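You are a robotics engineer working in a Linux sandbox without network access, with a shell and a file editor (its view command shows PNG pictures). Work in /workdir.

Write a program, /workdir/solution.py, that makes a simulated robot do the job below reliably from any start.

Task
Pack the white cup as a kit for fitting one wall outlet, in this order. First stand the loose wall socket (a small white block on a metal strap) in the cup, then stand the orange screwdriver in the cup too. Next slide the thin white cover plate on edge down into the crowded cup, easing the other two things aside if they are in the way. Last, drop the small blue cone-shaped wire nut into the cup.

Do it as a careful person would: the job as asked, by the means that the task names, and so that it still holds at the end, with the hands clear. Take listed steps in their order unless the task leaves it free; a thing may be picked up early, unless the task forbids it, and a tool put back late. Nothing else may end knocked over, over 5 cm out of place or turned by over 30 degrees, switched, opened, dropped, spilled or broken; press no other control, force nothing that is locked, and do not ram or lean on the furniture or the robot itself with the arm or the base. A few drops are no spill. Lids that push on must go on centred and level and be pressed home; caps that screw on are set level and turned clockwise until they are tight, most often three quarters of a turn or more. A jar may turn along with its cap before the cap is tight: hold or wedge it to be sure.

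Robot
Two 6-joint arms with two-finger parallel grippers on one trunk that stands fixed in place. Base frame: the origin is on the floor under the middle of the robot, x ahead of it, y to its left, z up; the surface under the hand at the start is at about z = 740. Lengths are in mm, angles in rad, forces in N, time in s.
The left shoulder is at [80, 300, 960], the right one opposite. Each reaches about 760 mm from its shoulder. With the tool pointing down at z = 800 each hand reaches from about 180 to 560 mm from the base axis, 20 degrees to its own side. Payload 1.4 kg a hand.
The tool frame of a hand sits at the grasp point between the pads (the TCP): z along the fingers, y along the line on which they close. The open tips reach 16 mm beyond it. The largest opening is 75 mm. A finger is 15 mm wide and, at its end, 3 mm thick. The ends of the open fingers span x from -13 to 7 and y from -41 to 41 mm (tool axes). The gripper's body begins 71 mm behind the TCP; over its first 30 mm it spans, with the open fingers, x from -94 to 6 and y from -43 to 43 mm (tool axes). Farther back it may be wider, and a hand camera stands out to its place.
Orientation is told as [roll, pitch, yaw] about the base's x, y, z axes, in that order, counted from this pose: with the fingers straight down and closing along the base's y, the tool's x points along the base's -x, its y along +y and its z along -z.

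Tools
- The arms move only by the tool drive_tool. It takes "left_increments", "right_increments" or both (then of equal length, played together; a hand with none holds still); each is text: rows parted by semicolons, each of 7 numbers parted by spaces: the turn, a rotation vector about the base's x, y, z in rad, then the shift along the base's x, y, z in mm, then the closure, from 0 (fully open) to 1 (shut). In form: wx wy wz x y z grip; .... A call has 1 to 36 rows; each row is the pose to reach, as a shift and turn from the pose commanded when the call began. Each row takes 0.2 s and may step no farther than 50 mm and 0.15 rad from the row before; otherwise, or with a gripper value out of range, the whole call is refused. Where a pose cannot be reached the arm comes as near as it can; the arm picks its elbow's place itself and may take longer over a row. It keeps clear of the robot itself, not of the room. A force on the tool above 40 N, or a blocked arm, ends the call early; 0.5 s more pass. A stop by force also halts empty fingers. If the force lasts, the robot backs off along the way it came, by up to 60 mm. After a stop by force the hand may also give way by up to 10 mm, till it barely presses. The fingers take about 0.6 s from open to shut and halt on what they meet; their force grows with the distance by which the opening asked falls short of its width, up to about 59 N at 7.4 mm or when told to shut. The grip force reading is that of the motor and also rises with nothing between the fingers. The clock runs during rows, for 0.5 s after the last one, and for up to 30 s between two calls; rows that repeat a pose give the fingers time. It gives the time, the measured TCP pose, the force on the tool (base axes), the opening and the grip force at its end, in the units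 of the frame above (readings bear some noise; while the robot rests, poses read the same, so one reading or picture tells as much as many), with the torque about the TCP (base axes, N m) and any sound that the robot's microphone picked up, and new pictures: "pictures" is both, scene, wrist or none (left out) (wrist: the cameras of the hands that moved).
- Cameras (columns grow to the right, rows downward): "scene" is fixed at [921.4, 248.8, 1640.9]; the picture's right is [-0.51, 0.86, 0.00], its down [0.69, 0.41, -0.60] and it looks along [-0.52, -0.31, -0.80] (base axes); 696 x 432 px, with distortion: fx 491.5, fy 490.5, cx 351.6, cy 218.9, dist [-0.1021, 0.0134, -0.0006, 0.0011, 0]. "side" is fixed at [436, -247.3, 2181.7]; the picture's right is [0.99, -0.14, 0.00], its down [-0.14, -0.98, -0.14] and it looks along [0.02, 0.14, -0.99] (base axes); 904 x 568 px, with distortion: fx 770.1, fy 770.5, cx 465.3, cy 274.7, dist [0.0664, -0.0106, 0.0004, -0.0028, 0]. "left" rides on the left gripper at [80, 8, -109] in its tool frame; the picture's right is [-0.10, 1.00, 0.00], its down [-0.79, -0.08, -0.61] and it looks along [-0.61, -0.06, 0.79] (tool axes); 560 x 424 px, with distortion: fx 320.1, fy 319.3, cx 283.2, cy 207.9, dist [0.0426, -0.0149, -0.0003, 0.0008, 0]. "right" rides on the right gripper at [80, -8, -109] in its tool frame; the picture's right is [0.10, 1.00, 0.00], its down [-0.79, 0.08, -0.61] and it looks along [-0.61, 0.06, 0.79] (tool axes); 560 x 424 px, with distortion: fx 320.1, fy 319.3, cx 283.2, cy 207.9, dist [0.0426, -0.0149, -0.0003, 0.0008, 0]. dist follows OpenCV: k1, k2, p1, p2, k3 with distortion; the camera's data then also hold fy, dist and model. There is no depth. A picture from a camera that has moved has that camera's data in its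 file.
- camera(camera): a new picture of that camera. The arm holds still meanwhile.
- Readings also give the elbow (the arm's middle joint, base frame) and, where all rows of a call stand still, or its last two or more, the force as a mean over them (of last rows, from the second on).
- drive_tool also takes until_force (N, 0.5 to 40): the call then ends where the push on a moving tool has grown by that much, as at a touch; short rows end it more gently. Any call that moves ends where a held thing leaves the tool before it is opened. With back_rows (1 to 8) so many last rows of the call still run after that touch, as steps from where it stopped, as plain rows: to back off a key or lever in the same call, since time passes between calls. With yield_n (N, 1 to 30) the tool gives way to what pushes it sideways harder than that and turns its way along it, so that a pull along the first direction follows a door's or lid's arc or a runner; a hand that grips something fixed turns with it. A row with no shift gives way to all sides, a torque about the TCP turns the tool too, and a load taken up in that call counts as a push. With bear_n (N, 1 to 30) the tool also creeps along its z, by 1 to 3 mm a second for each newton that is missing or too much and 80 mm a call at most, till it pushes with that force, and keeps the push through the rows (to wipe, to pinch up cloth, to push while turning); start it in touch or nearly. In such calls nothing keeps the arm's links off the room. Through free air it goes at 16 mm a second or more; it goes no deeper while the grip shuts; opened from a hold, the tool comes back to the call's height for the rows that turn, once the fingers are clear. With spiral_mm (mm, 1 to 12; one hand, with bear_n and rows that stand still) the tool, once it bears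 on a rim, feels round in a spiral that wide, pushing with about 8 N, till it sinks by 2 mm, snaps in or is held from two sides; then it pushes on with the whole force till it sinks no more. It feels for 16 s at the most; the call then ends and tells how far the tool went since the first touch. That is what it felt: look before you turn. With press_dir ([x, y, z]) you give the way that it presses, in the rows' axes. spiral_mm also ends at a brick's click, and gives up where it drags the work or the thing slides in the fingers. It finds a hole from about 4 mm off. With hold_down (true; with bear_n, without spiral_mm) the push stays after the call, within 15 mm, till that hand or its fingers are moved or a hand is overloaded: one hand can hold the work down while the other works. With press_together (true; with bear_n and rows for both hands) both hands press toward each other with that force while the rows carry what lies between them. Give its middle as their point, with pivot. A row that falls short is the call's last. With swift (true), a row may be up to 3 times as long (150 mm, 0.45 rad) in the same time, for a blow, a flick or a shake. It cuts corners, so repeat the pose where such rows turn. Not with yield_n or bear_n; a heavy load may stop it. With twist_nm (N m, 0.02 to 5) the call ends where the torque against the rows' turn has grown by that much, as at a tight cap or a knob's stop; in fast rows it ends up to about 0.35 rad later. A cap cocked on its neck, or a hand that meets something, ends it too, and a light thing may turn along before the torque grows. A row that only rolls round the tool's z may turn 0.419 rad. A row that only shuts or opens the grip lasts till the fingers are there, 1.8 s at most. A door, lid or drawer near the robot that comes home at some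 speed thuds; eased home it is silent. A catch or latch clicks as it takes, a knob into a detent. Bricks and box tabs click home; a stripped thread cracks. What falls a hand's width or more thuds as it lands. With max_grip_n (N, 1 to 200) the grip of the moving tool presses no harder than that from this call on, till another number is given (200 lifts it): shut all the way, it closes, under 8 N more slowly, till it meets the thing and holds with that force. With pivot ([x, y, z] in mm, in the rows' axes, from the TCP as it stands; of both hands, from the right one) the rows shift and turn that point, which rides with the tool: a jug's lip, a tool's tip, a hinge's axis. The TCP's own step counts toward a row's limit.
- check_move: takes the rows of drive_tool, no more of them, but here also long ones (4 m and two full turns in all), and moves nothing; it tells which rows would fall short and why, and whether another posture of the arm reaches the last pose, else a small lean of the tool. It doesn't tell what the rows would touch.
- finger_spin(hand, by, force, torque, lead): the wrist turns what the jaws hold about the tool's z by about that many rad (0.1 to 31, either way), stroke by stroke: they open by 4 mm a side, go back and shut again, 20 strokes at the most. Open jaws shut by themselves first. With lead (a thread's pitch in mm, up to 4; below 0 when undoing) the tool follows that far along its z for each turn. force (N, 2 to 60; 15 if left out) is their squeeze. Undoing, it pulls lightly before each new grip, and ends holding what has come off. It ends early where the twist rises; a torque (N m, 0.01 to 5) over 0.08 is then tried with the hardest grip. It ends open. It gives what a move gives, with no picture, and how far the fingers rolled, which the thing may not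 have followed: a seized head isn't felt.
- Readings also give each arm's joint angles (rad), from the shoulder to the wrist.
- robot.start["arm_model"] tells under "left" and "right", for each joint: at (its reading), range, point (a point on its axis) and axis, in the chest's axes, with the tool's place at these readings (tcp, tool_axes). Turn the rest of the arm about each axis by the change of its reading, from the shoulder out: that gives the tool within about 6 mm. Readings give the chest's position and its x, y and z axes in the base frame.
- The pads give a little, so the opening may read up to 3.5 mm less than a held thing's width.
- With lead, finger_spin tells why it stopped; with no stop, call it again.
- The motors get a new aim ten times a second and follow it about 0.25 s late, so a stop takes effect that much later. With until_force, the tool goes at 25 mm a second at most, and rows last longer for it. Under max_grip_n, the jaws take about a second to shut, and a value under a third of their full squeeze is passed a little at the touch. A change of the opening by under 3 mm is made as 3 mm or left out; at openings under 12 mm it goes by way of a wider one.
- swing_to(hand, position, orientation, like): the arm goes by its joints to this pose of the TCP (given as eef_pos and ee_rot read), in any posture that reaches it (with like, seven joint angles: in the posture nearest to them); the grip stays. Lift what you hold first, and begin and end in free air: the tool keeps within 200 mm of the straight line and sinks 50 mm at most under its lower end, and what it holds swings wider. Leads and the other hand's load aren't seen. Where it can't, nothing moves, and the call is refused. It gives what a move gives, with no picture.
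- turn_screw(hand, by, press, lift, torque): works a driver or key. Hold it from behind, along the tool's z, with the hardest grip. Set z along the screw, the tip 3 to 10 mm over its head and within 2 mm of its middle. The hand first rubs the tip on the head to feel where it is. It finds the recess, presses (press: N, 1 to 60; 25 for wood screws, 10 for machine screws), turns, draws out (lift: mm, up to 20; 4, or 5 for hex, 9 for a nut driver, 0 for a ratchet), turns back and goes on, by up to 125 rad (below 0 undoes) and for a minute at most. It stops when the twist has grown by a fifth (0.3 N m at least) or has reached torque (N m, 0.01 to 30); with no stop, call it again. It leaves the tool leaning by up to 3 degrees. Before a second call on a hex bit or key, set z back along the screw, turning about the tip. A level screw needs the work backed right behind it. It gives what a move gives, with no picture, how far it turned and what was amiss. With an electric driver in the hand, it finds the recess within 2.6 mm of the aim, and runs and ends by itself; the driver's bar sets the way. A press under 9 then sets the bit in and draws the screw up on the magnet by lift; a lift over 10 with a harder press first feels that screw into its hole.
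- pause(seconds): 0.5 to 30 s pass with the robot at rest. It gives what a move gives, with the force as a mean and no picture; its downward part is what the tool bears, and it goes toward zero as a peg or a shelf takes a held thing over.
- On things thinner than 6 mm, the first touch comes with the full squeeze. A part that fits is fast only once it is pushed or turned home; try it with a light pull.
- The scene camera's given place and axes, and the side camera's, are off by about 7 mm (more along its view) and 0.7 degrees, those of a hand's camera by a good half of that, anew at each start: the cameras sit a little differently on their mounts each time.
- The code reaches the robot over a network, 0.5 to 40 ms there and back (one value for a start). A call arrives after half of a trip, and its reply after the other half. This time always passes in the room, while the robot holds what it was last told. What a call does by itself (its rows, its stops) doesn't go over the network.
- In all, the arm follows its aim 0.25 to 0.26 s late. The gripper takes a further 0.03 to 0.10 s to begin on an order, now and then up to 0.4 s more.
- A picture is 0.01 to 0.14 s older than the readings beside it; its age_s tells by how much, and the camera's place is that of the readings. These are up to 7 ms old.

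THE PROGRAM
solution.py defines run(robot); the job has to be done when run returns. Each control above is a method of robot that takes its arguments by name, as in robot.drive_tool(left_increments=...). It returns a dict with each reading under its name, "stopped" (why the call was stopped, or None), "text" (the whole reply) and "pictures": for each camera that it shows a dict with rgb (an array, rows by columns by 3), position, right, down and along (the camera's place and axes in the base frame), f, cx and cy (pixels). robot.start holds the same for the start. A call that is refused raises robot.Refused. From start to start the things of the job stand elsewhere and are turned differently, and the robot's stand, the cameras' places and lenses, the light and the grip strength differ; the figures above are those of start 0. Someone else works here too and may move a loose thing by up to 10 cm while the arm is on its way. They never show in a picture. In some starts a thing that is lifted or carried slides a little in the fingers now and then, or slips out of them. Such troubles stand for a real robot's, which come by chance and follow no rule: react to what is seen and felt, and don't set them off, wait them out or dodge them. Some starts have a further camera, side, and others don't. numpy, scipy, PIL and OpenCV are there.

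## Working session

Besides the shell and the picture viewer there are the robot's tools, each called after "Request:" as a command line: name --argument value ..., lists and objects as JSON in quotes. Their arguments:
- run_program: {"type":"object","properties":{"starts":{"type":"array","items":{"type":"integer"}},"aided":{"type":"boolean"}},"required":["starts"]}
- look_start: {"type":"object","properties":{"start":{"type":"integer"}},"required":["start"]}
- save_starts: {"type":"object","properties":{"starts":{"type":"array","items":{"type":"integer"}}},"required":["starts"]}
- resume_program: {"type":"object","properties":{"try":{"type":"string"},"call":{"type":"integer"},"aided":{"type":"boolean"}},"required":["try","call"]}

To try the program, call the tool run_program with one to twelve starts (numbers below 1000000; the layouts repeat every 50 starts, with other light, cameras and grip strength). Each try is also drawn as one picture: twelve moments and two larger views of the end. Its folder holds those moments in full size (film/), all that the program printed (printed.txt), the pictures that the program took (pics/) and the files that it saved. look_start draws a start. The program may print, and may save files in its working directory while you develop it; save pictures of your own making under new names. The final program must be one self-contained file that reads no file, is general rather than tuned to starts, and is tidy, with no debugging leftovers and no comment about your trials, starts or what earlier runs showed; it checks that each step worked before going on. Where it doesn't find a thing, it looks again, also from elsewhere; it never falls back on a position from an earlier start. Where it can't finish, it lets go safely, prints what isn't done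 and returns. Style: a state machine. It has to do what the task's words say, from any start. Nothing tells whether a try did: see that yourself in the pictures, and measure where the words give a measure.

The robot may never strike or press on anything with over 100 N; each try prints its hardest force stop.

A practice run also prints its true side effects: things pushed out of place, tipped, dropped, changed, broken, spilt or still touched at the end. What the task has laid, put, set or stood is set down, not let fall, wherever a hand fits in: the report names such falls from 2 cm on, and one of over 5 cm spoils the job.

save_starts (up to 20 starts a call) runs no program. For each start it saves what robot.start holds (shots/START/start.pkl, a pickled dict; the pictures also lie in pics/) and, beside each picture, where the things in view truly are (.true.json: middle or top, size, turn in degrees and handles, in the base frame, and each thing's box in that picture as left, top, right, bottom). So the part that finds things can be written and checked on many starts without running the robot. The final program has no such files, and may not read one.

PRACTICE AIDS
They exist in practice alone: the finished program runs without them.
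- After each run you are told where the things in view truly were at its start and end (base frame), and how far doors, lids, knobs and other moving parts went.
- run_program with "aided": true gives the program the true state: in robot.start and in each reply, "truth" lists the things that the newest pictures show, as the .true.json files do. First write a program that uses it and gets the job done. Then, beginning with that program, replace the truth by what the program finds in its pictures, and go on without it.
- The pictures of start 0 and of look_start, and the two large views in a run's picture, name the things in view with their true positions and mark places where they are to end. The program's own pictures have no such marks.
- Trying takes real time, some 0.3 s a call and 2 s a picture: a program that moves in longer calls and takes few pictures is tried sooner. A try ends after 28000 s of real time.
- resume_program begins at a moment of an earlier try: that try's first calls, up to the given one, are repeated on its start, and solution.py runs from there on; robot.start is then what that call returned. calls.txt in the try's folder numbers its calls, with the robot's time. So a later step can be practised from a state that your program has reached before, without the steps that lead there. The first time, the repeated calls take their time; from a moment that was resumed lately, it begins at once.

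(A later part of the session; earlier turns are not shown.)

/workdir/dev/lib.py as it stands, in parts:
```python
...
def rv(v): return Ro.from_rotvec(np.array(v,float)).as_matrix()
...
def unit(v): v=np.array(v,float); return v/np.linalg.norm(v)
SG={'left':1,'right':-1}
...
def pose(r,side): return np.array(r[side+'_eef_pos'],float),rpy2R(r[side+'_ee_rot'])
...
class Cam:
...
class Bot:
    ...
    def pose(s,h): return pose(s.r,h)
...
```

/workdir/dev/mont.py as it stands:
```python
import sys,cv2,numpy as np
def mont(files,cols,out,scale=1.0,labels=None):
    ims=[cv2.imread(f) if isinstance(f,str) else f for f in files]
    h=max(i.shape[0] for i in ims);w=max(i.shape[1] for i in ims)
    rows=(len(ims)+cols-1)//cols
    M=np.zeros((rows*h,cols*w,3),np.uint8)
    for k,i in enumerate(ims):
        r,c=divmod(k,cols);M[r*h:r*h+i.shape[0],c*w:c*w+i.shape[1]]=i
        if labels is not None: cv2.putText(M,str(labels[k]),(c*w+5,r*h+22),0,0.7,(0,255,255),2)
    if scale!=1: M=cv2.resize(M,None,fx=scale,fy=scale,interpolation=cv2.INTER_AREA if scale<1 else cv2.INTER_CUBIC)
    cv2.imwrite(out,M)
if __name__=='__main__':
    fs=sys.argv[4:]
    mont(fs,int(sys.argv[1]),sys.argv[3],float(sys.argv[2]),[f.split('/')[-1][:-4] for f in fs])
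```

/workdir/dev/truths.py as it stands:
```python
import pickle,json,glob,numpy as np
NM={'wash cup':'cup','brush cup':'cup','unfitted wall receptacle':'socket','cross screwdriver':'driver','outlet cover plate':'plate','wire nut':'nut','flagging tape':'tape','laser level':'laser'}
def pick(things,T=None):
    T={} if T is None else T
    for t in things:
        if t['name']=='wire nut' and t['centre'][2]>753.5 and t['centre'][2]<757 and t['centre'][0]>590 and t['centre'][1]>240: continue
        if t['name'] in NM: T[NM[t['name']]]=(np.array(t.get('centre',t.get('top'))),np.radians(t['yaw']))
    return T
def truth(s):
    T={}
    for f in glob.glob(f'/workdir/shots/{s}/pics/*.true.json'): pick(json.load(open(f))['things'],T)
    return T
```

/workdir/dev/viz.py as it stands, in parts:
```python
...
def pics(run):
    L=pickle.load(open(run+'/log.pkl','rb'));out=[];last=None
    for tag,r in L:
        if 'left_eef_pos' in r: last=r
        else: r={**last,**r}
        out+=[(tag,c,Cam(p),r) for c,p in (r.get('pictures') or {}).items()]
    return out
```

View /workdir/dev/m1.png

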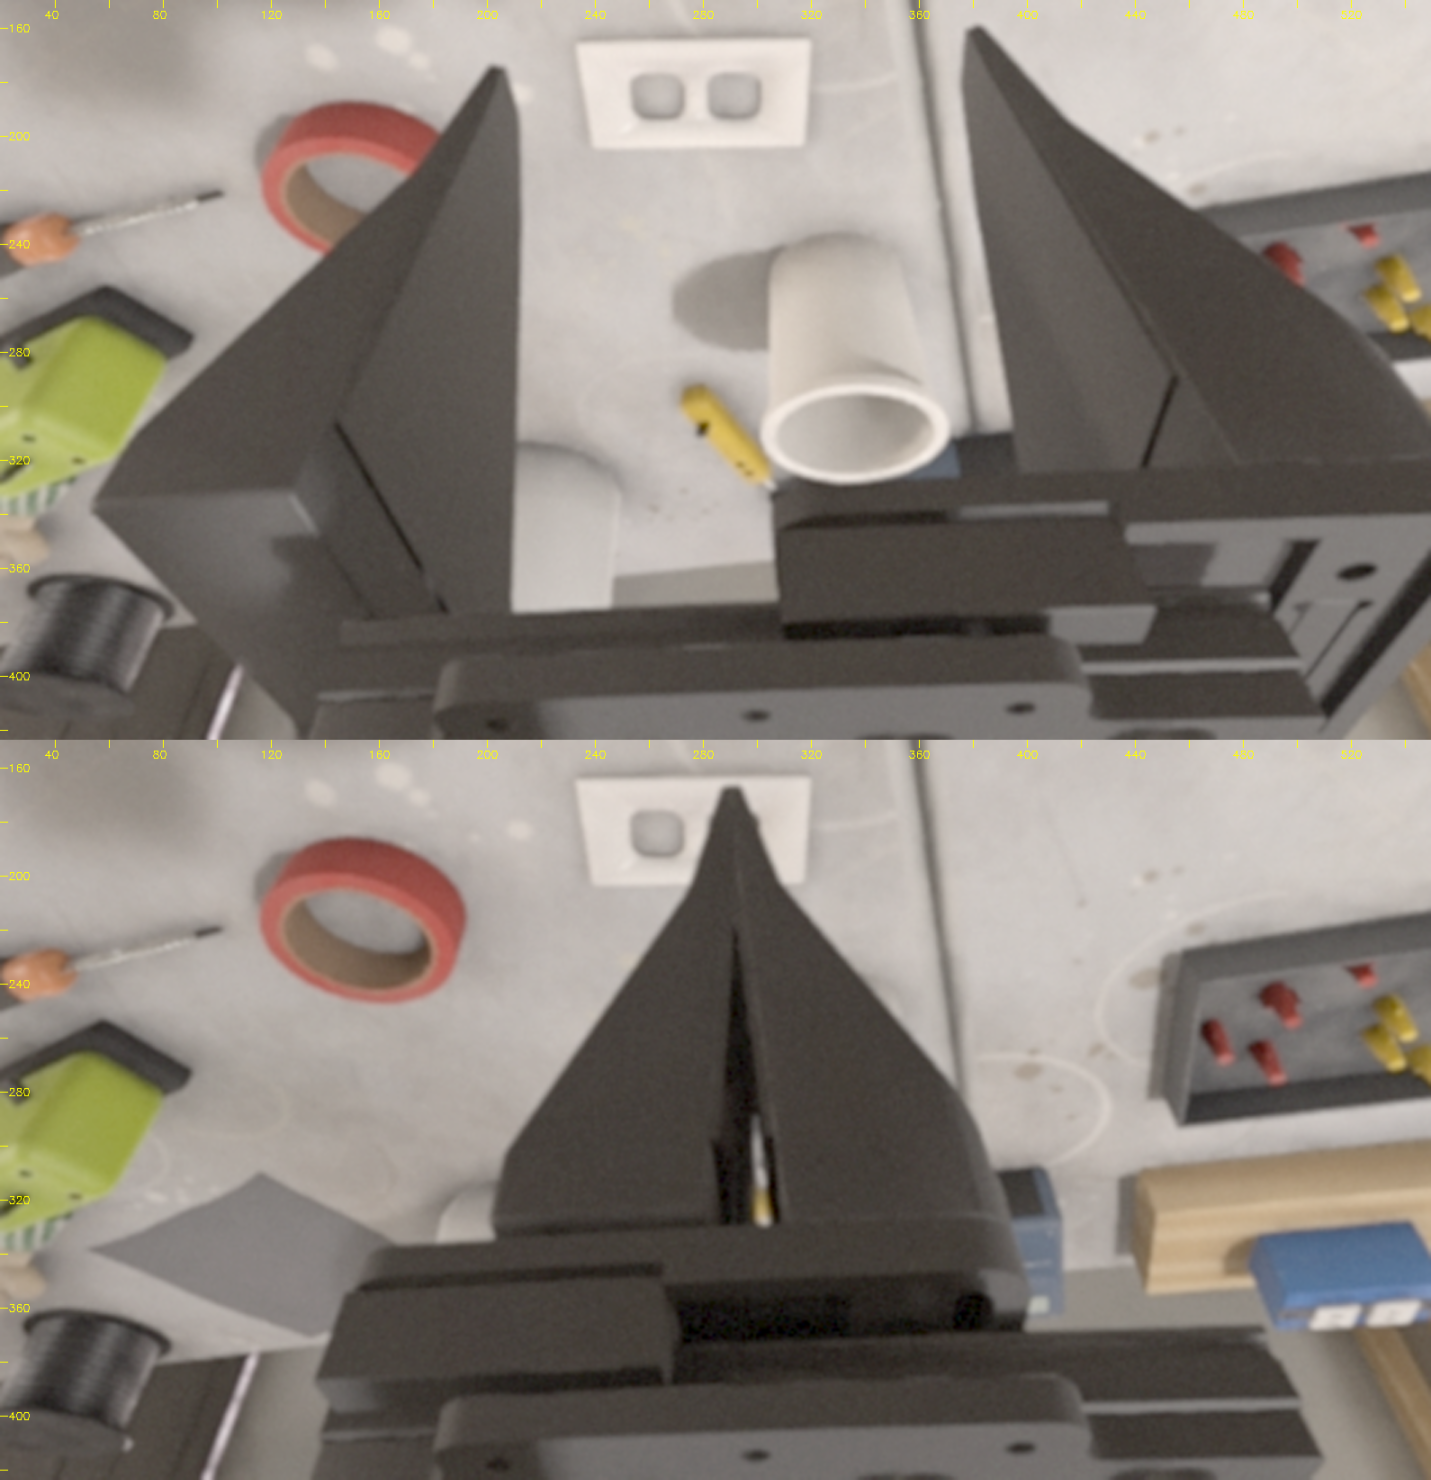

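```bash
mkdir -p /workdir/dev/src; cd /workdir; cat > dev/edge0.py <<'E'
import sys;sys.path.insert(0,'/workdir/dev')
from viz import *
from truths import pick
from scipy.optimize import least_squares
def prep(c,sig=0.9):
    g=cv2.GaussianBlur(c.rgb.astype(np.float32).mean(2),(0,0),sig);g=np.log(g+20)
    c.gx=cv2.Sobel(g,cv2.CV_32F,1,0)/8;c.gy=cv2.Sobel(g,cv2.CV_32F,0,1)/8;c.g=g
def proj(c,X,p=None,R=None):
    Y=(X-(c.p if p is None else p))@(c.R if R is None else R);x,y=Y[:,0]/Y[:,2],Y[:,1]/Y[:,2];r=x*x+y*y;k1,k2,p1,p2,_=c.dist;s=1+k1*r+k2*r*r
    return np.c_[(x*s+2*p1*x*y+p2*(r+2*x*x))*c.K[0,0]+c.K[0,2],(y*s+p1*(r+2*y*y)+2*p2*x*y)*c.K[1,1]+c.K[1,2]]
def samp(im,uv): return cv2.remap(im,uv[...,0].astype(np.float32),uv[...,1].astype(np.float32),cv2.INTER_LINEAR,borderValue=0)
def search(c,uv,t,pol,rng):
    t=t/np.linalg.norm(t,axis=1,keepdims=True);n=np.c_[t[:,1],-t[:,0]]
    o=np.arange(-rng,rng+.01,.25);S=0
    for a in(-1.5,0,1.5):
        P=uv[:,None]+n[:,None]*o[None,:,None]+t[:,None]*a
        S=S+(samp(c.gx,P)*n[:,:1]+samp(c.gy,P)*n[:,1:])/3
    S=np.where(pol[:,None]==0,np.abs(S),S*pol[:,None])
    k=np.argmax(S*np.exp(-.5*(o/rng)**2),1);i=np.arange(len(uv))
    for _ in range(4):
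        k=np.clip(k,1,len(o)-2);k=k+(S[i,k+1]>S[i,k])*1-((S[i,k-1]>S[i,k])&(S[i,k+1]<=S[i,k]))*1
    ok=(k>0)&(k<len(o)-1);s=S[i,k]*ok
    return uv+n*o[k][:,None],n,np.clip(s/0.02,0,1)
def line(a,b,n): a,b=np.array(a,float),np.array(b,float);f=(np.arange(n)+.5)/n;return a+(b-a)*f[:,None],np.tile(unit(b-a),(n,1))
E
cat > dev/fingfit.py <<'E'
from edge0 import *
D=[] # (key, cam in tool frame, opening)
def add(key,n,c,r):
    p,R=pose(r,n);c.p=(c.p-p)@R;c.R=R.T@c.R;prep(c);D.append((key,c,r[n+'_opening'],n))
for s in (2,4,7,13,17,25):
    for tag,n,c,r in pics(f'runs/004_start{s}'):
        if tag in('survey','closed') and n in SG: add((s,n),n,c,r)
for s in range(40):
    st=pickle.load(open(f'shots/{s}/start.pkl','rb'))
    for n in SG: add((s,n),n,Cam(st['pictures'][n]),st)
keys=sorted({d[0] for d in D})
# vertices: outer edge a,b,c ; inner edge d,e,f ; x,y(out),z
V0=np.array([[6,2.5,16],[6,6,-3],[6,24,-47],[6,0,16],[-9,0,16],[-50,1,-30.]])
SEG=[(0,1,8,1),(1,2,14,1),(4,5,14,-1),(3,0,3,1),(4,3,3,1)]
def model(V,op):
    X=[];T=[];P=[]
    for sg in(1,-1):
        W=V*[1,sg,1]+[0,sg*op/2,0]
        for a,b,n,pl in SEG:
            if a==4 and op<30: continue
            x,t=line(W[a],W[b],n);X.append(x);T.append(t);P.append(np.full(n,pl*sg))
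    return np.vstack(X),np.vstack(T),np.concatenate(P)
off={k:np.zeros(6) for k in keys}
def pr(c,X,o): return proj(c,X,c.p+o[:3],rv(o[3:]/100)@c.R)
# coarse
for k in keys:
    best=None
    G=np.stack(np.meshgrid(np.arange(-10,11,1.),np.arange(-10,11,1.),np.arange(-8,9,2.)),-1).reshape(-1,3)
    sc=np.zeros(len(G))
    for kk,c,op,n in D:
        if kk!=k or op<70: continue
        X,T,P=model(V0,op);t=proj(c,X+T)-proj(c,X);t/=np.linalg.norm(t,axis=1,keepdims=True)
        uv=proj(c,(X[None]-G[:,None]).reshape(-1,3)).reshape(len(G),-1,2)
        gx,gy=[cv2.GaussianBlur(g,(0,0),2) for g in(c.gx,c.gy)]
        sc+=np.tanh((samp(gx,uv)*t[:,1]-samp(gy,uv)*t[:,0])*P/0.1).mean(1)
    off[k][:3]=G[sc.argmax()]
V=V0.copy()
for it,rng in enumerate((6,5,4,3,2,2,2,2)):
    M=[]
    for k,c,op,n in D:
        X,T,P=model(V,op);uv=pr(c,X,off[k]);M.append(search(c,uv,pr(c,X+T,off[k])-uv,P,rng))
    def res(V,idx,o=None):
        return np.concatenate([((pr(D[i][1],model(V,D[i][2])[0],off[D[i][0]] if o is None else o)-M[i][0])*M[i][1]).sum(1)*M[i][2] for i in idx])
    for k in keys:
        idx=[i for i,d in enumerate(D) if d[0]==k]
        off[k]=least_squares(lambda o:np.r_[res(V,idx,o)/np.sqrt(len(idx)),o[:3]/10,o[3:]/1.2],off[k],loss='soft_l1',f_scale=.5).x
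    m=np.mean(list(off.values()),0)
    for k in keys: off[k]-=m
    V=V-m[:3]
    sol=least_squares(lambda v:np.r_[res(v.reshape(-1,3),range(len(D))),(v-V0.ravel())*.15],V.ravel(),loss='soft_l1',f_scale=.5,max_nfev=6);V=sol.x.reshape(-1,3)
    print(it,np.round(m,2),np.round(np.median(np.abs(sol.fun)),3),np.round(V,1).tolist())
O=np.array([off[k] for k in keys]);np.set_printoptions(precision=2);print(O.std(0),np.abs(O).max(0))
for n in SG: print(n,np.mean([off[k] for k in keys if k[1]==n],0))
pickle.dump((V,off),open('dev/fing.pkl','wb'))
ims=[]
for i in (2,3,20,70):
    k,c,op,n=D[i];im=cv2.resize((255*(c.rgb/255.)**0.55).astype(np.uint8)[:,:,::-1],None,fx=3,fy=3,interpolation=cv2.INTER_CUBIC)
    for u in pr(c,model(V,op)[0],off[k]): cv2.circle(im,tuple(np.round((u+.5)*3).astype(int)),1,(0,255,0),-1)
    ims.append(im[450:950,350:1350])
mont(ims,2,'dev/m1.png',0.8)
E
time python3 dev/fingfit.py
```

```text
0 [ 1.1  0.3  6.8 -0.  -1.7  0.1] 1.184 [[6.8, 3.4, 9.8], [6.4, 6.9, -9.6], [6.4, 24.7, -53.4], [5.6, -0.9, 9.8], [-10.0, -0.3, 9.2], [-50.8, 2.1, -37.1]]
1 [ 0.4  0.1  0.3 -0.   0.1 -0. ] 0.471 [[6.6, 3.0, 9.0], [6.5, 6.7, -11.5], [6.6, 23.9, -53.9], [7.9, -1.0, 12.9], [-10.4, -0.2, 9.3], [-51.3, 2.1, -37.3]]
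2 [ 0.2  0.1  0.2 -0.1 -0.3 -0.1] 0.468 [[7.3, 2.2, 10.0], [7.0, 6.5, -12.8], [7.1, 24.0, -55.4], [6.8, -0.3, 15.4], [-8.4, -0.5, 9.9], [-42.7, 1.7, -26.9]]
3 [-0.   0.2  0.1 -0.  -0.  -0. ] 0.445 [[7.5, 1.7, 11.7], [7.2, 6.4, -13.3], [7.7, 31.2, -74.4], [6.2, -0.0, 15.3], [-7.1, -0.6, 11.0], [-42.3, 1.4, -27.7]]
4 [-0.2  0.1  0.1 -0.1  0.1 -0.1] 0.374 [[7.5, 1.7, 11.8], [7.5, 6.3, -13.7], [7.5, 20.4, -47.9], [5.6, 0.1, 15.6], [-6.3, -0.6, 11.5], [-19.1, -0.1, -2.8]]
5 [-0.2  0.   0.2 -0.   0.1 -0.1] 0.406 [[7.6, 1.6, 11.8], [7.8, 6.2, -14.2], [7.9, 22.0, -52.4], [5.6, 0.1, 15.3], [-5.0, -0.4, 12.9], [-19.2, -0.4, -4.4]]
6 [-0.   0.   0.1 -0.  -0.  -0.1] 0.425 [[7.7, 1.6, 11.8], [7.9, 6.1, -14.2], [8.0, 23.7, -56.9], [6.2, -0.2, 14.2], [-4.2, -0.4, 13.5], [-34.9, -0.5, -24.0]]
7 [-0.2  0.2  0.3  0.   0.  -0. ] 0.394 [[7.8, 1.5, 11.6], [7.9, 6.1, -14.3], [8.1, 23.3, -56.3], [6.1, -0.2, 14.1], [-4.2, -0.8, 11.9], [-46.5, 0.5, -35.2]]
[3.82 2.43 4.15 0.42 0.4  0.39] [8.53 5.84 9.48 1.16 0.9  1.22]
left [-0.04  0.14  0.61 -0.05 -0.02 -0.01]
right [ 0.04 -0.14 -0.61  0.05  0.02  0.01]
real	0m31.358s
user	0m35.293s
sys	0m0.707s
```

View /workdir/dev/m1.png

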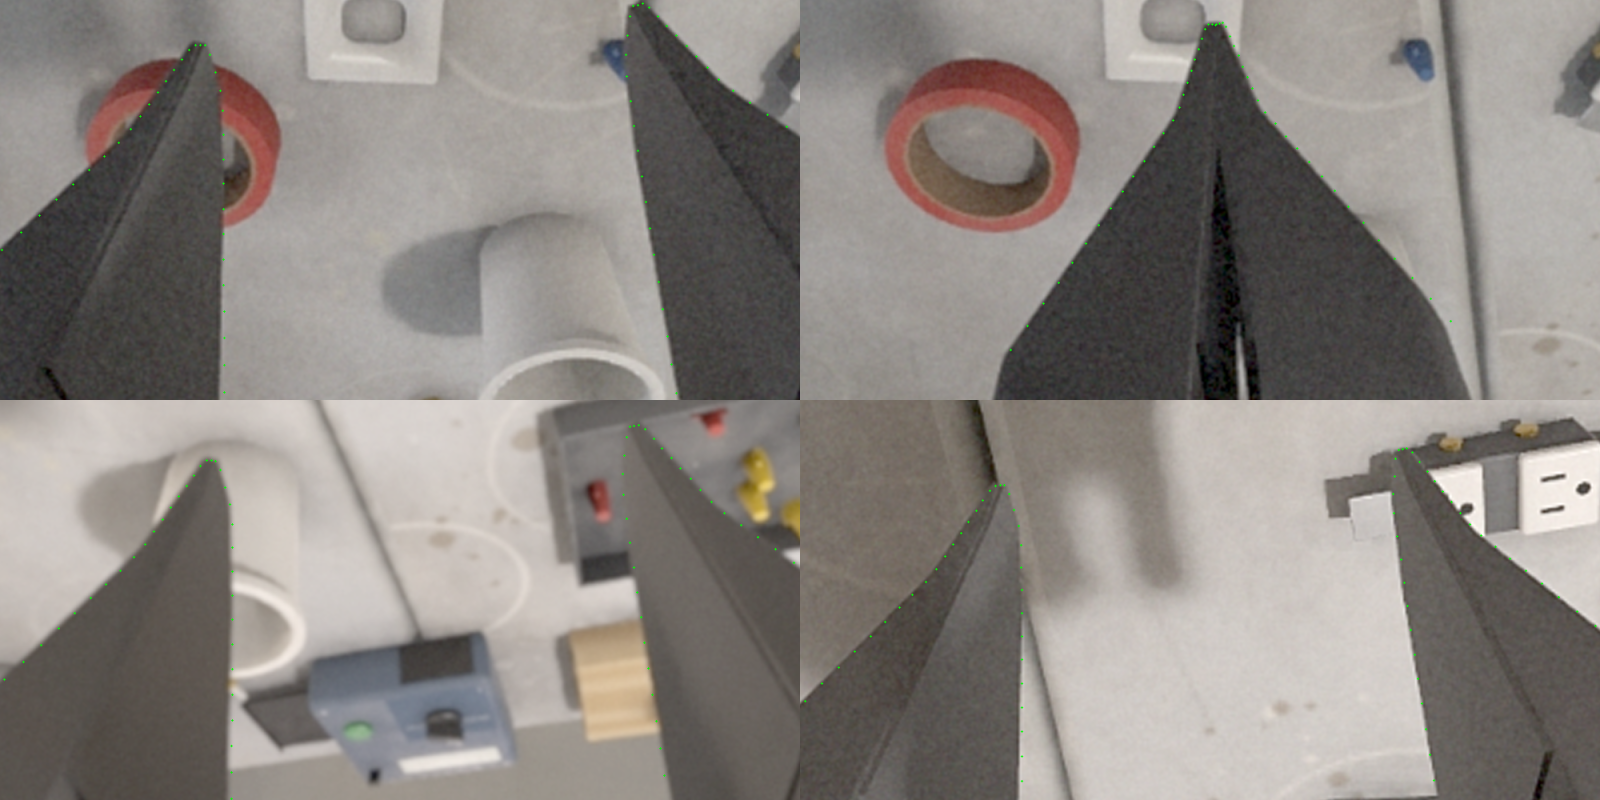

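```bash
cd /workdir; cat > dev/objfit.py <<'E'
from edge0 import *
V,off=pickle.load(open('dev/fing.pkl','rb'))
def rrect(a,b,rad,z,cx=0,cy=0,n=(4,4,2)):
    X=[];T=[]
    for k in range(4):
        A,B=(a,b) if k%2==0 else (b,a);M=Rz(k*np.pi/2)
        x,t=line([A/2,-B/2+rad,z],[A/2,B/2-rad,z],n[k%2]);X.append(x@M.T);T.append(t@M.T)
        if n[2]:
            an=(np.arange(n[2])+.5)/n[2]*np.pi/2
            X.append(np.c_[A/2-rad+rad*np.cos(an),B/2-rad+rad*np.sin(an),0*an+z]@M.T);T.append(np.c_[-np.sin(an),np.cos(an),0*an]@M.T)
    return np.vstack(X)+[cx,cy,0],np.vstack(T)
def cat(L): return np.vstack([l[0][0] for l in L]),np.vstack([l[0][1] for l in L]),np.concatenate([np.full(len(l[0][0]),l[1]) for l in L])
def ring(r,z,n=40): a=np.arange(n)*2*np.pi/n;return np.c_[r*np.cos(a),r*np.sin(a),0*a+z],np.c_[-np.sin(a),np.cos(a),0*a]
def plate(q,e): return cat([(rrect(70,q[0],3,q[1],n=(18,11,0)),-1)]+[(rrect(q[2],q[3],q[4],q[5],0,s*q[6]),1) for s in(1,-1)])
def socket(q,e): return cat([(rrect(q[0],q[1],3,q[2],0,s*q[3],n=(6,7,0)),-1) for s in(1,-1)]+[(line([a*q[4]/2,s*38,q[5]],[a*q[4]/2,s*50,q[5]],3),0) for a in(1,-1) for s in(1,-1)]+[(line([-8,s*52,q[5]],[8,s*52,q[5]],5),0) for s in(1,-1)])
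def cup(q,e):
    L=[(ring(q[0],0),1),(ring(45,0),-1)]
    a=np.arctan2(e[1],e[0]);b=np.arccos(min(1,41/np.hypot(*e[:2])))
    for s in(1,-1): L.append((line(hor(a+s*b)*q[1]+[0,0,-25],hor(a+s*b)*q[2]+[0,0,-100],12),0))
    return cat(L)
MOD={'plate':(plate,[114,0,33,28,9,2,19.5]),'socket':(socket,[33,28,11,19.5,19,8]),'cup':(cup,[39,41,40])}
def vis(c,uv):
    return (uv[:,0]>3)&(uv[:,0]<556)&(uv[:,1]>3)&(uv[:,1]<320)&(samp(c.mask,uv[None])[0]<.5)
for name in sys.argv[1:]:
    f,q0=MOD[name];q=np.array(q0,float);D=[]
    for s in (2,4,7,13,17,25):
        T=pickle.load(open(f'runs/004_start{s}/T.pkl','rb'))
        for tag,n,c,r in pics(f'runs/004_start{s}'):
            if tag!=name: continue
            p,R=pose(r,n);o=off[(s,n)];c.p=c.p+R@o[:3];c.R=R@rv(o[3:]/100)@R.T@c.R;prep(c)
            m=np.zeros(c.g.shape,np.uint8)
            for sg in(1,-1):
                W=np.array([[8,1.6,14],[8,6,-14],[8,25,-56],[-60,0,-50],[-4,-.6,13],[7,-.2,14]])*[1,sg,1]+[0,sg*37.5,0]
                cv2.fillPoly(m,[proj(c,W@R.T+p).astype(np.int32)],1)
            c.mask=cv2.dilate(m,np.ones((9,9))).astype(np.float32)
            P0=T[name][0]+([0,0,850-T[name][0][2]] if name=='cup' else 0);R0_=Rz(T[name][1])
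            D.append(dict(c=c,s=s,n=n,p=p,R=R,P0=P0,R0=R0_,x=np.zeros(6),r=r))
    def pts(d,q,x):
        Rm=rv(x[3:]/100)@d['R0'];X,T,P=f(q,(d['c'].p-d['P0'])@d['R0']);return X@Rm.T+d['P0']+x[:3],T@Rm.T,P
    for d in D:
        c=d['c'];G=np.stack(np.meshgrid(np.arange(-20,21,1.),np.arange(-20,21,1.),[-8,-4,0,4,8]),-1).reshape(-1,3)
        X,T,P=pts(d,q,d['x']);t=proj(c,X+T)-proj(c,X);t/=np.linalg.norm(t,axis=1,keepdims=True)
        uv=proj(c,(X[None]+G[:,None]).reshape(-1,3)).reshape(len(G),-1,2)
        gx,gy=[cv2.GaussianBlur(g*(1-c.mask),(0,0),1.5) for g in(c.gx,c.gy)]
        d['x'][:3]=G[np.tanh((samp(gx,uv)*t[:,1]-samp(gy,uv)*t[:,0])*-P/0.03).mean(1).argmax()]
    for it,rng in enumerate((5,4,3,2.5,2,2,2)):
        for d in D:
            c=d['c'];X,T,P=pts(d,q,d['x']);uv=proj(c,X);m,n,w=search(c,uv,proj(c,X+T)-uv,-P,rng);d['M']=m,n,w*vis(c,uv)
        def res(d,q,x): m,n,w=d['M'];return ((proj(d['c'],pts(d,q,x)[0])-m)*n).sum(1)*w
        def allres(v):
            q=v[:len(q0)];return np.concatenate([np.r_[res(d,q,v[len(q0)+6*i:][:6]),v[len(q0)+6*i:][:6]/[15,15,15,10,10,10]] for i,d in enumerate(D)]+[(q-q0)*.3])
        if it<3:
            for d in D: d['x']=least_squares(lambda x:np.r_[res(d,q,x),x/[15,15,15,10,10,10]],d['x'],loss='soft_l1',f_scale=.4).x
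        else:
            N=len(D[0]['M'][2])+6;S=np.zeros((N*len(D)+len(q0),len(q0)+6*len(D)));S[:,:len(q0)]=1
            for i in range(len(D)): S[i*N:(i+1)*N,len(q0)+6*i:len(q0)+6*i+6]=1
            v=least_squares(allres,np.r_[q,np.concatenate([d['x'] for d in D])],loss='soft_l1',f_scale=.4,jac_sparsity=S,max_nfev=25).x
            q=v[:len(q0)]
            for i,d in enumerate(D): d['x']=v[len(q0)+6*i:][:6]
    print(name,np.round(q,2).tolist())
    ims=[]
    for d in D:
        x=d['x'];E=rv(x[3:]/100).T   # true hand = E*(read - seen obj) + true obj
        tp=E@(d['p']-d['P0']-x[:3])+d['P0']
        print(d['s'],d['n'][0],'tcp err',tp-d['p'],'rot err(tool)',np.degrees(vr(E)@d['R']),'obj shift',x[:3],'res %.2f'%np.abs(res(d,q,x)).mean(),'q',np.round(q6(d['r'],d['n']),1))
        c=d['c'];im=cv2.resize(c.rgb[:,:,::-1],None,fx=2,fy=2,interpolation=cv2.INTER_CUBIC);uv=proj(c,pts(d,q,x)[0])
        for u in uv: cv2.circle(im,tuple(np.round((u+.5)*2).astype(int)),1,(0,255,0),-1)
        m=np.clip(uv.mean(0)*2-190,0,[1120-380,848-380]).astype(int);ims.append(im[m[1]:m[1]+380,m[0]:m[0]+380])
    mont(ims[:20],5,f'dev/m_{name}.png',0.9)
E
time python3 dev/objfit.py plate; python3 dev/objfit.py socket cup | grep -v tcp
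```

```text
plate [114.2, 0.67, 31.95, 26.83, 9.94, 1.48, 19.55]
2 l tcp err [ 2.5  6.9 -2.7] rot err(tool) [ 1.  -0.8 -1.6] obj shift [-1.1 -5.3  2.7] res 0.27 q [ 0.9  0.7  1.5  1.1  2.1 -1.3]
2 l tcp err [-0.5  3.8 -2. ] rot err(tool) [-0.4  1.9 -1.3] obj shift [ 2.2 -2.1  2.5] res 0.48 q [0.6 0.6 1.7 0.8 1.9 1.6]
2 l tcp err [ 0.8  6.7 -1.4] rot err(tool) [ 0.7 -0.2 -2.1] obj shift [-0.1 -6.3  1.3] res 0.29 q [ 0.7  0.7  1.5  1.   1.7 -1.2]
2 r tcp err [-2.8  4.6 -0.2] rot err(tool) [-1.  -2.1  3.1] obj shift [-1.2 -5.  -2.2] res 0.35 q [1.  0.8 1.3 0.9 1.9 1.1]
2 r tcp err [-7.3  2.7 -1.2] rot err(tool) [1.2 2.6 3.6] obj shift [ 2.6 -3.8  0.4] res 0.26 q [ 1.1  1.1  0.9  1.1  2.1 -1.5]
2 r tcp err [-3.   6.7  0.3] rot err(tool) [0.7 2.6 2. ] obj shift [ 2.2 -3.8  1.1] res 0.34 q [ 0.7  0.8  1.5  0.5  1.1 -0.9]
4 l tcp err [ 6.1 -0.8  1.2] rot err(tool) [-0.8  2.6  2.9] obj shift [-5.4 -4.8  2.8] res 0.37 q [ 0.7  0.2  2.1  0.6  1.4 -0.8]
4 l tcp err [ 6.1 -1.2  2. ] rot err(tool) [-2.3  1.5  2.8] obj shift [-6.1 -1.8 -0.6] res 0.29 q [ 0.9  0.6  1.6  1.   1.6 -0.4]
4 l tcp err [ 3.2  1.6 -2.3] rot err(tool) [-1.5 -1.1  2.8] obj shift [-4.7 -2.7  2.5] res 0.26 q [0.7 0.8 1.4 1.3 1.3 0.8]
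4 r tcp err [ 5.9 -3.  -4.7] rot err(tool) [-1.8 -0.1 -1.9] obj shift [-3.9  4.2  4.6] res 0.44 q [ 0.8  0.5  1.9  0.5  1.2 -1.1]
4 r tcp err [ 7.9 -4.2 -1.2] rot err(tool) [-1.8  1.8 -2.1] obj shift [-6.   7.   1.1] res 0.38 q [ 1.   0.6  1.6  0.8  1.5 -0.7]
4 r tcp err [ 7.5 -3.1 -1.6] rot err(tool) [-0.7  0.1 -2.3] obj shift [-5.8  5.   1.4] res 0.35 q [ 1.1  0.8  1.5  1.   1.9 -1.1]
7 l tcp err [-10.6 -11.2   6.9] rot err(tool) [-4.4 -0.2 -4.2] obj shift [ 4.  18.4 -5.5] res 0.28 q [ 0.9  1.   1.   1.1  2.1 -1.5]
7 l tcp err [ 1.  -6.8  4.8] rot err(tool) [-3.2 -2.8  0.1] obj shift [-9.2  7.9 -9.2] res 0.55 q [ 0.3  0.5  1.9  0.5  1.3 -0.7]
7 l tcp err [-3.8 -3.6  3.7] rot err(tool) [-5.  -0.3  1.1] obj shift [-8.3  3.8 -3.1] res 0.57 q [ 0.2  0.7  1.5  0.8  1.1 -1.2]
7 r tcp err [-3.3  4.7  2.1] rot err(tool) [ 1.3 -1.7  3.2] obj shift [-2.6 -3.6 -4.4] res 0.41 q [ 0.6  0.8  1.3  0.7  1.5 -0.2]
7 r tcp err [-4.2  5.9  4.6] rot err(tool) [ 1.4 -1.4  2.7] obj shift [-1.  -5.9 -6.5] res 0.27 q [ 0.6  0.6  1.5  0.6  1.4 -0.3]
7 r tcp err [-2.5  4.3  1.4] rot err(tool) [-1.8 -0.8  3.8] obj shift [ 0.6 -6.  -2.6] res 0.34 q [0.8 0.8 1.2 0.9 1.8 0.9]
13 l tcp err [-0.1  0.6  1.2] rot err(tool) [-0.7 -0.3 -0.1] obj shift [-1.2 -1.1 -1.3] res 0.27 q [ 0.3  0.3  2.2  0.8  1.6 -0.5]
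13 l tcp err [-1.8  1.9  1.2] rot err(tool) [-0.1 -0.1  0.5] obj shift [ 1.7 -1.9 -1.3] res 0.29 q [ 0.3 -0.2  2.8  0.1  1.6  0.1]
13 l tcp err [ 8.4 -2.1  2. ] rot err(tool) [-3.8  0.4 -0.8] obj shift [-2.  -0.9 -2. ] res 0.39 q [-0.   0.4  2.   0.9  1.4  1. ]
13 r tcp err [ 7.  -3.3 -8.4] rot err(tool) [-1.7  2.2 -2. ] obj shift [-0.6  3.8 12.6] res 0.45 q [ 1.   0.7  1.5  0.5  1.5 -0.1]
13 r tcp err [-0.3 -0.6 -7. ] rot err(tool) [-1.2  2.  -1.8] obj shift [ 5.   3.2 11. ] res 0.52 q [ 0.9  0.8  1.4  0.6  1.3 -0.6]
13 r tcp err [ 7.5 -7.6 -6.2] rot err(tool) [-1.4  2.8 -2.3] obj shift [-1.7  8.2 10.2] res 0.38 q [1.1 0.8 1.3 0.6 1.6 0.2]
17 l tcp err [2.  9.7 2.7] rot err(tool) [-2.1  3.   0.5] obj shift [  3.2 -12.9   0.6] res 0.27 q [0.6 0.4 1.9 1.  1.5 0.5]
17 l tcp err [3.8 5.3 6.4] rot err(tool) [-2.4  3.4 -0.2] obj shift [  4.  -10.3  -4.8] res 0.29 q [0.5 0.7 1.5 1.3 1.4 0.5]
17 l tcp err [ 6.3 10.3 -1.6] rot err(tool) [4.5 2.8 2. ] obj shift [ -2.5 -22.3   1.5] res 0.27 q [ 1.   0.4  1.9  0.9  1.9 -1.3]
17 r tcp err [12.  18.3 12.1] rot err(tool) [ 4.8 -0.2  1.1] obj shift [-18.8 -14.3 -11.9] res 0.29 q [1.  0.6 1.8 0.5 1.6 0. ]
17 r tcp err [-10.  -34.6  -7.8] rot err(tool) [-5.3 -2.9 -2.8] obj shift [ 0.2 28.2  2.2] res 0.38 q [1.1 0.9 1.1 1.2 1.7 1.8]
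17 r tcp err [22.1 30.4 13.3] rot err(tool) [-2.2 12.3 -1.8] obj shift [-13.   -8.9   2.6] res 0.20 q [ 0.9  0.5  1.8  0.6  1.4 -0.5]
25 l tcp err [ 3.4 -1.   0.9] rot err(tool) [-2.6 -1.1  0.8] obj shift [-9.5 -2.  -1.6] res 0.46 q [0.9 0.3 1.9 0.5 1.7 0.2]
25 l tcp err [ 0.9 -0.4 -1.7] rot err(tool) [ 1.2 -3.2  1.2] obj shift [-6.  -1.5 -0.8] res 0.23 q [0.9 0.8 1.2 1.1 1.6 1.8]
25 l tcp err [ 0.6 -6.4  3.4] rot err(tool) [-1.4  3.1  1.7] obj shift [-3.4  3.  -0.4] res 0.38 q [ 0.9  0.9  1.2  1.   1.6 -1.3]
25 r tcp err [ 3.9 -3.5  1.3] rot err(tool) [ 3.   0.9 -1.4] obj shift [-3.5  6.8 -0.3] res 0.25 q [0.6 0.8 1.4 1.1 1.5 0.2]
25 r tcp err [ 0.5 -2.8 -3.1] rot err(tool) [ 1.8 -2.6 -1.2] obj shift [-0.8  7.4  3.2] res 0.26 q [0.5 0.5 1.8 0.8 1.4 1.5]
25 r tcp err [ 3.4 -5.5  0.1] rot err(tool) [ 1.1  3.8 -1. ] obj shift [-3.  10.3  3.7] res 0.42 q [ 0.6  0.4  2.1  0.5  1.4 -0.7]
socket [32.6, 27.74, 11.29, 19.33, 17.9, 7.24]
cup [37.75, 40.0, 36.44]
real	0m22.425s
user	0m23.701s
sys	0m0.383s
```

View /workdir/dev/m_plate.png

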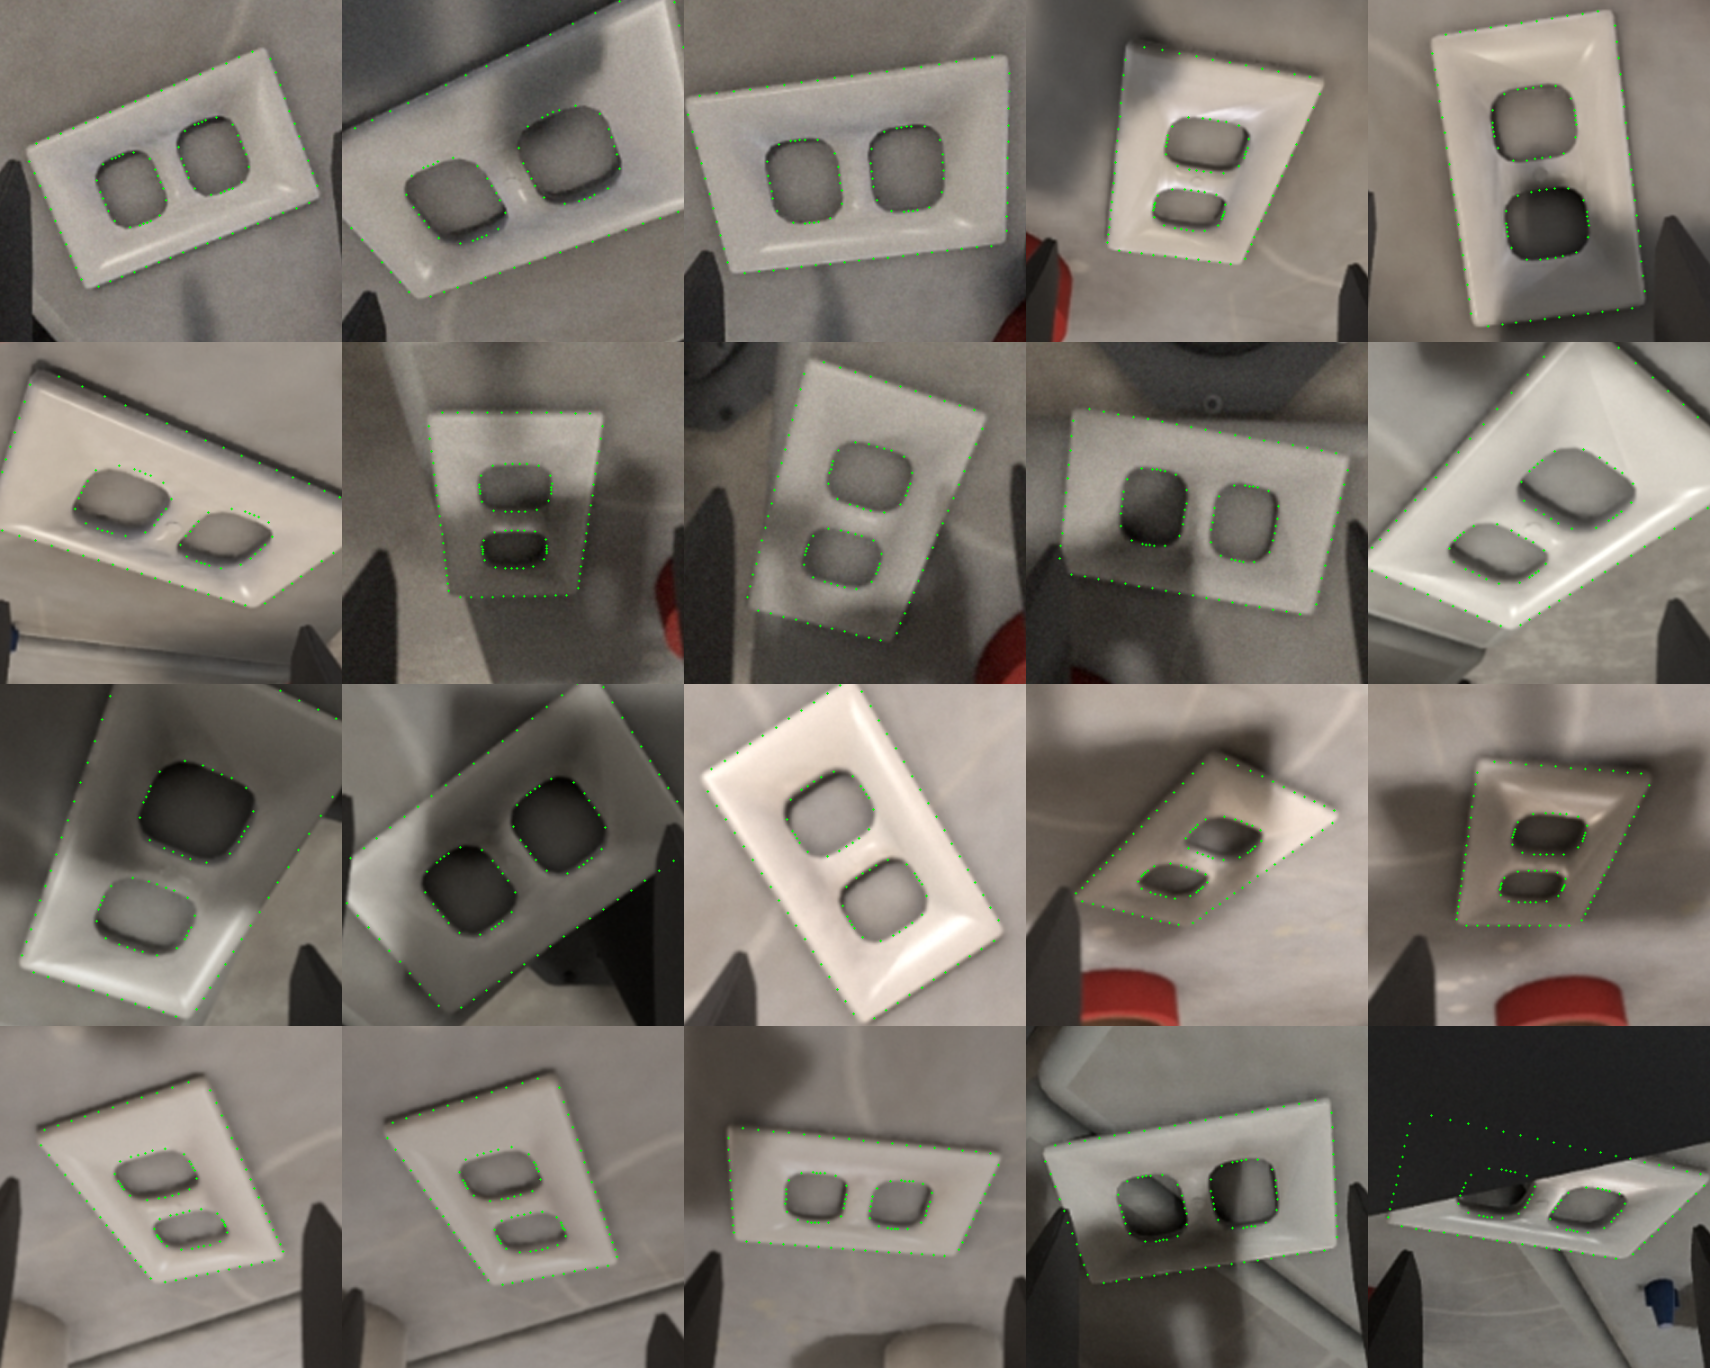

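View /workdir/dev/m_cup.png

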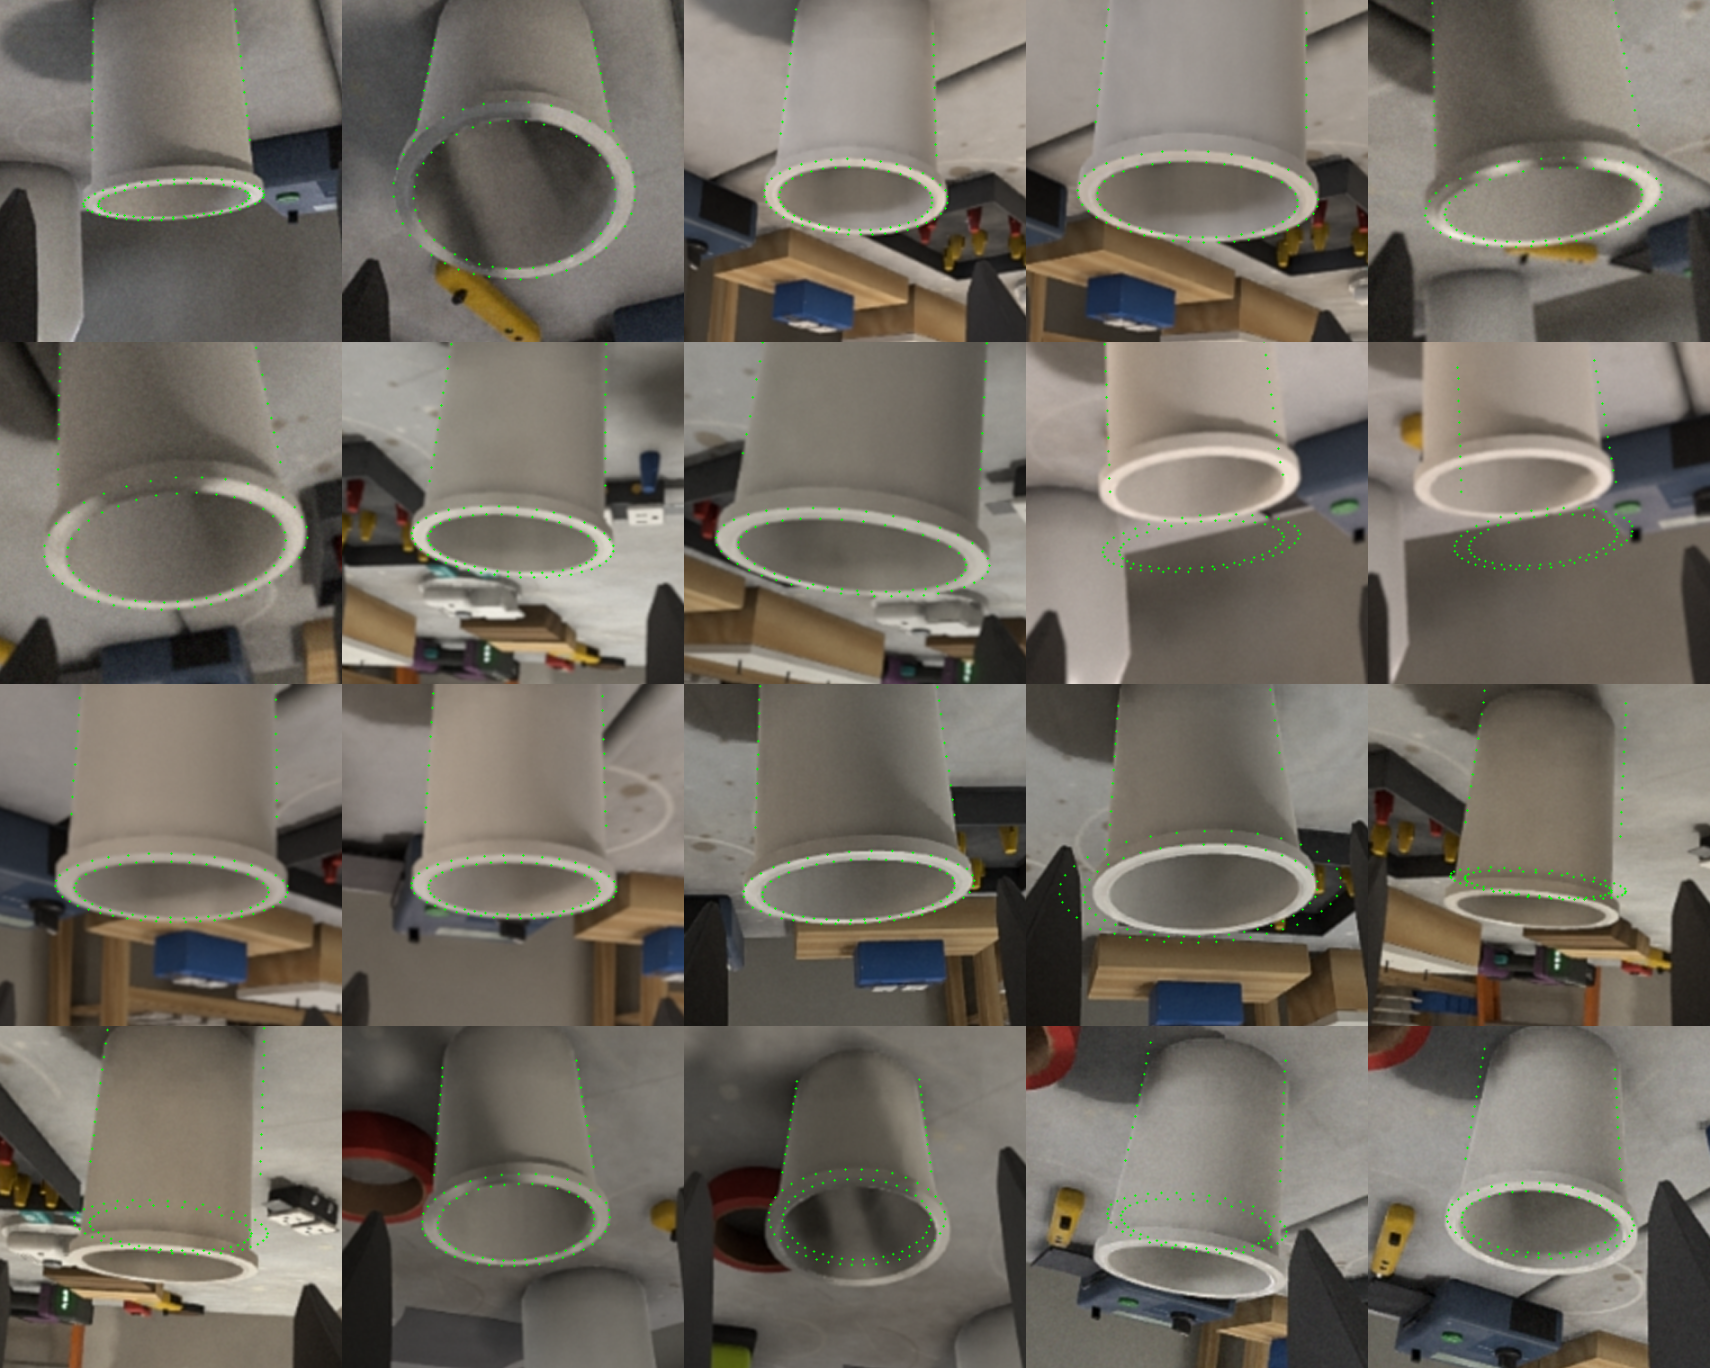

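```bash
cd /workdir; python3 dev/objfit.py cup | cut -c1-120 | head -14; python3 - <<'E'
import sys;sys.path.insert(0,'/workdir/dev')
from viz import *
# joint-space tracking error vs direction of last motion
L=pickle.load(open('runs/004_start4/log.pkl','rb'))
print(L[5][1]['text'][:300])
E
head -c 600 runs/004_start4/calls.txt
```

```text
cup [37.75, 40.0, 36.44]
2 l tcp err [ 23.2  -7.5 -10.2] rot err(tool) [ 1.1  0.6 -1.2] obj shift [-22.4   8.4  11.7] res 0.41 q [ 0.3  0.1  2.3 
2 l tcp err [ 13.7  -0.1 -17.3] rot err(tool) [1.6 0.7 0.3] obj shift [-11.7   2.4  17.6] res 0.30 q [ 0.3  0.9  0.7  1.
2 r tcp err [40.6  5.3 -9.3] rot err(tool) [-7.4 -1.2 -7.8] obj shift [-19.9 -19.9   6.4] res 0.35 q [ 0.6  0.6  1.2  0.
2 r tcp err [ 9.8 17.2 -5.7] rot err(tool) [ 0.6 -0.9  1.5] obj shift [-11.4 -17.4   4.4] res 0.32 q [ 0.6  0.8  1.   0.
4 l tcp err [ 13.7 -12.8  -8.1] rot err(tool) [-2.3  0.7  1.9] obj shift [-14.6  10.6   9.2] res 0.33 q [ 0.1 -0.1  2.4 
4 l tcp err [15.7 -1.  -8.7] rot err(tool) [-1.6 -0.8  2.8] obj shift [-16.5  -0.5   8.4] res 0.30 q [ 0.4 -0.   2.2  0.
4 r tcp err [ -5.   23.5 -13.2] rot err(tool) [5.5 1.8 4. ] obj shift [ -8.4 -15.2  17.4] res 0.42 q [ 0.7  0.3  1.8  0.
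4 r tcp err [ 17.9   6.4 -13.4] rot err(tool) [-1.8  1.6 -4.3] obj shift [-14.4  -7.1  15.5] res 0.28 q [0.9 0.5 1.7 0.1
7 l tcp err [ 12.1 -10.  -17.7] rot err(tool) [-1.  -3.9  1. ] obj shift [-16.8  10.8   8.9] res 0.19 q [ 0.2  0.3  1.8 
7 l tcp err [-14.3 -21.2   1. ] rot err(tool) [-3.7  0.  -1.5] obj shift [10.6 10.2 -1.1] res 0.22 q [ 0.3  0.3  1.8  0.
7 r tcp err [12.5 13.3 -0.6] rot err(tool) [-0.4 -2.2  2.6] obj shift [-14.4 -15.2  -3. ] res 0.38 q [ 0.5  0.7  1.3  0.
7 r tcp err [19.4  7.2 -3.7] rot err(tool) [-1.7 -2.   2.7] obj shift [-21.1 -10.9  -0.6] res 0.38 q [0.7 0.7 1.3 0.4 1.
13 l tcp err [18.6  2.7 -6.2] rot err(tool) [ 0.9 -0.6  0.4] obj shift [-19.2  -1.4   5.3] res 0.31 q [-0.1 -0.2  2.5  0
taken
1 1.6 s drive_tool
2 3.1 s drive_tool
3 3.1 s camera
4 3.1 s camera
5 3.1 s camera
6 3.1 s camera
7 5.1 s drive_tool
8 7.0 s drive_tool
9 8.9 s drive_tool
10 10.4 s drive_tool
11 13.2 s drive_tool
12 14.1 s drive_tool
13 15.0 s drive_tool
14 16.1 s drive_tool
15 17.0 s drive_tool
16 18.0 s drive_tool
17 20.9 s drive_tool
18 22.0 s drive_tool
19 23.1 s drive_tool
20 25.6 s drive_tool
21 26.4 s drive_tool
22 27.3 s drive_tool
23 29.4 s drive_tool
24 30.3 s drive_tool
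25 31.2 s drive_tool
26 33.3 s drive_tool
27 34.2 s drive_tool
28 35.1 s drive_tool
29 36.4 s drive_tool
30 37.3 s drive_tool
31 3
```

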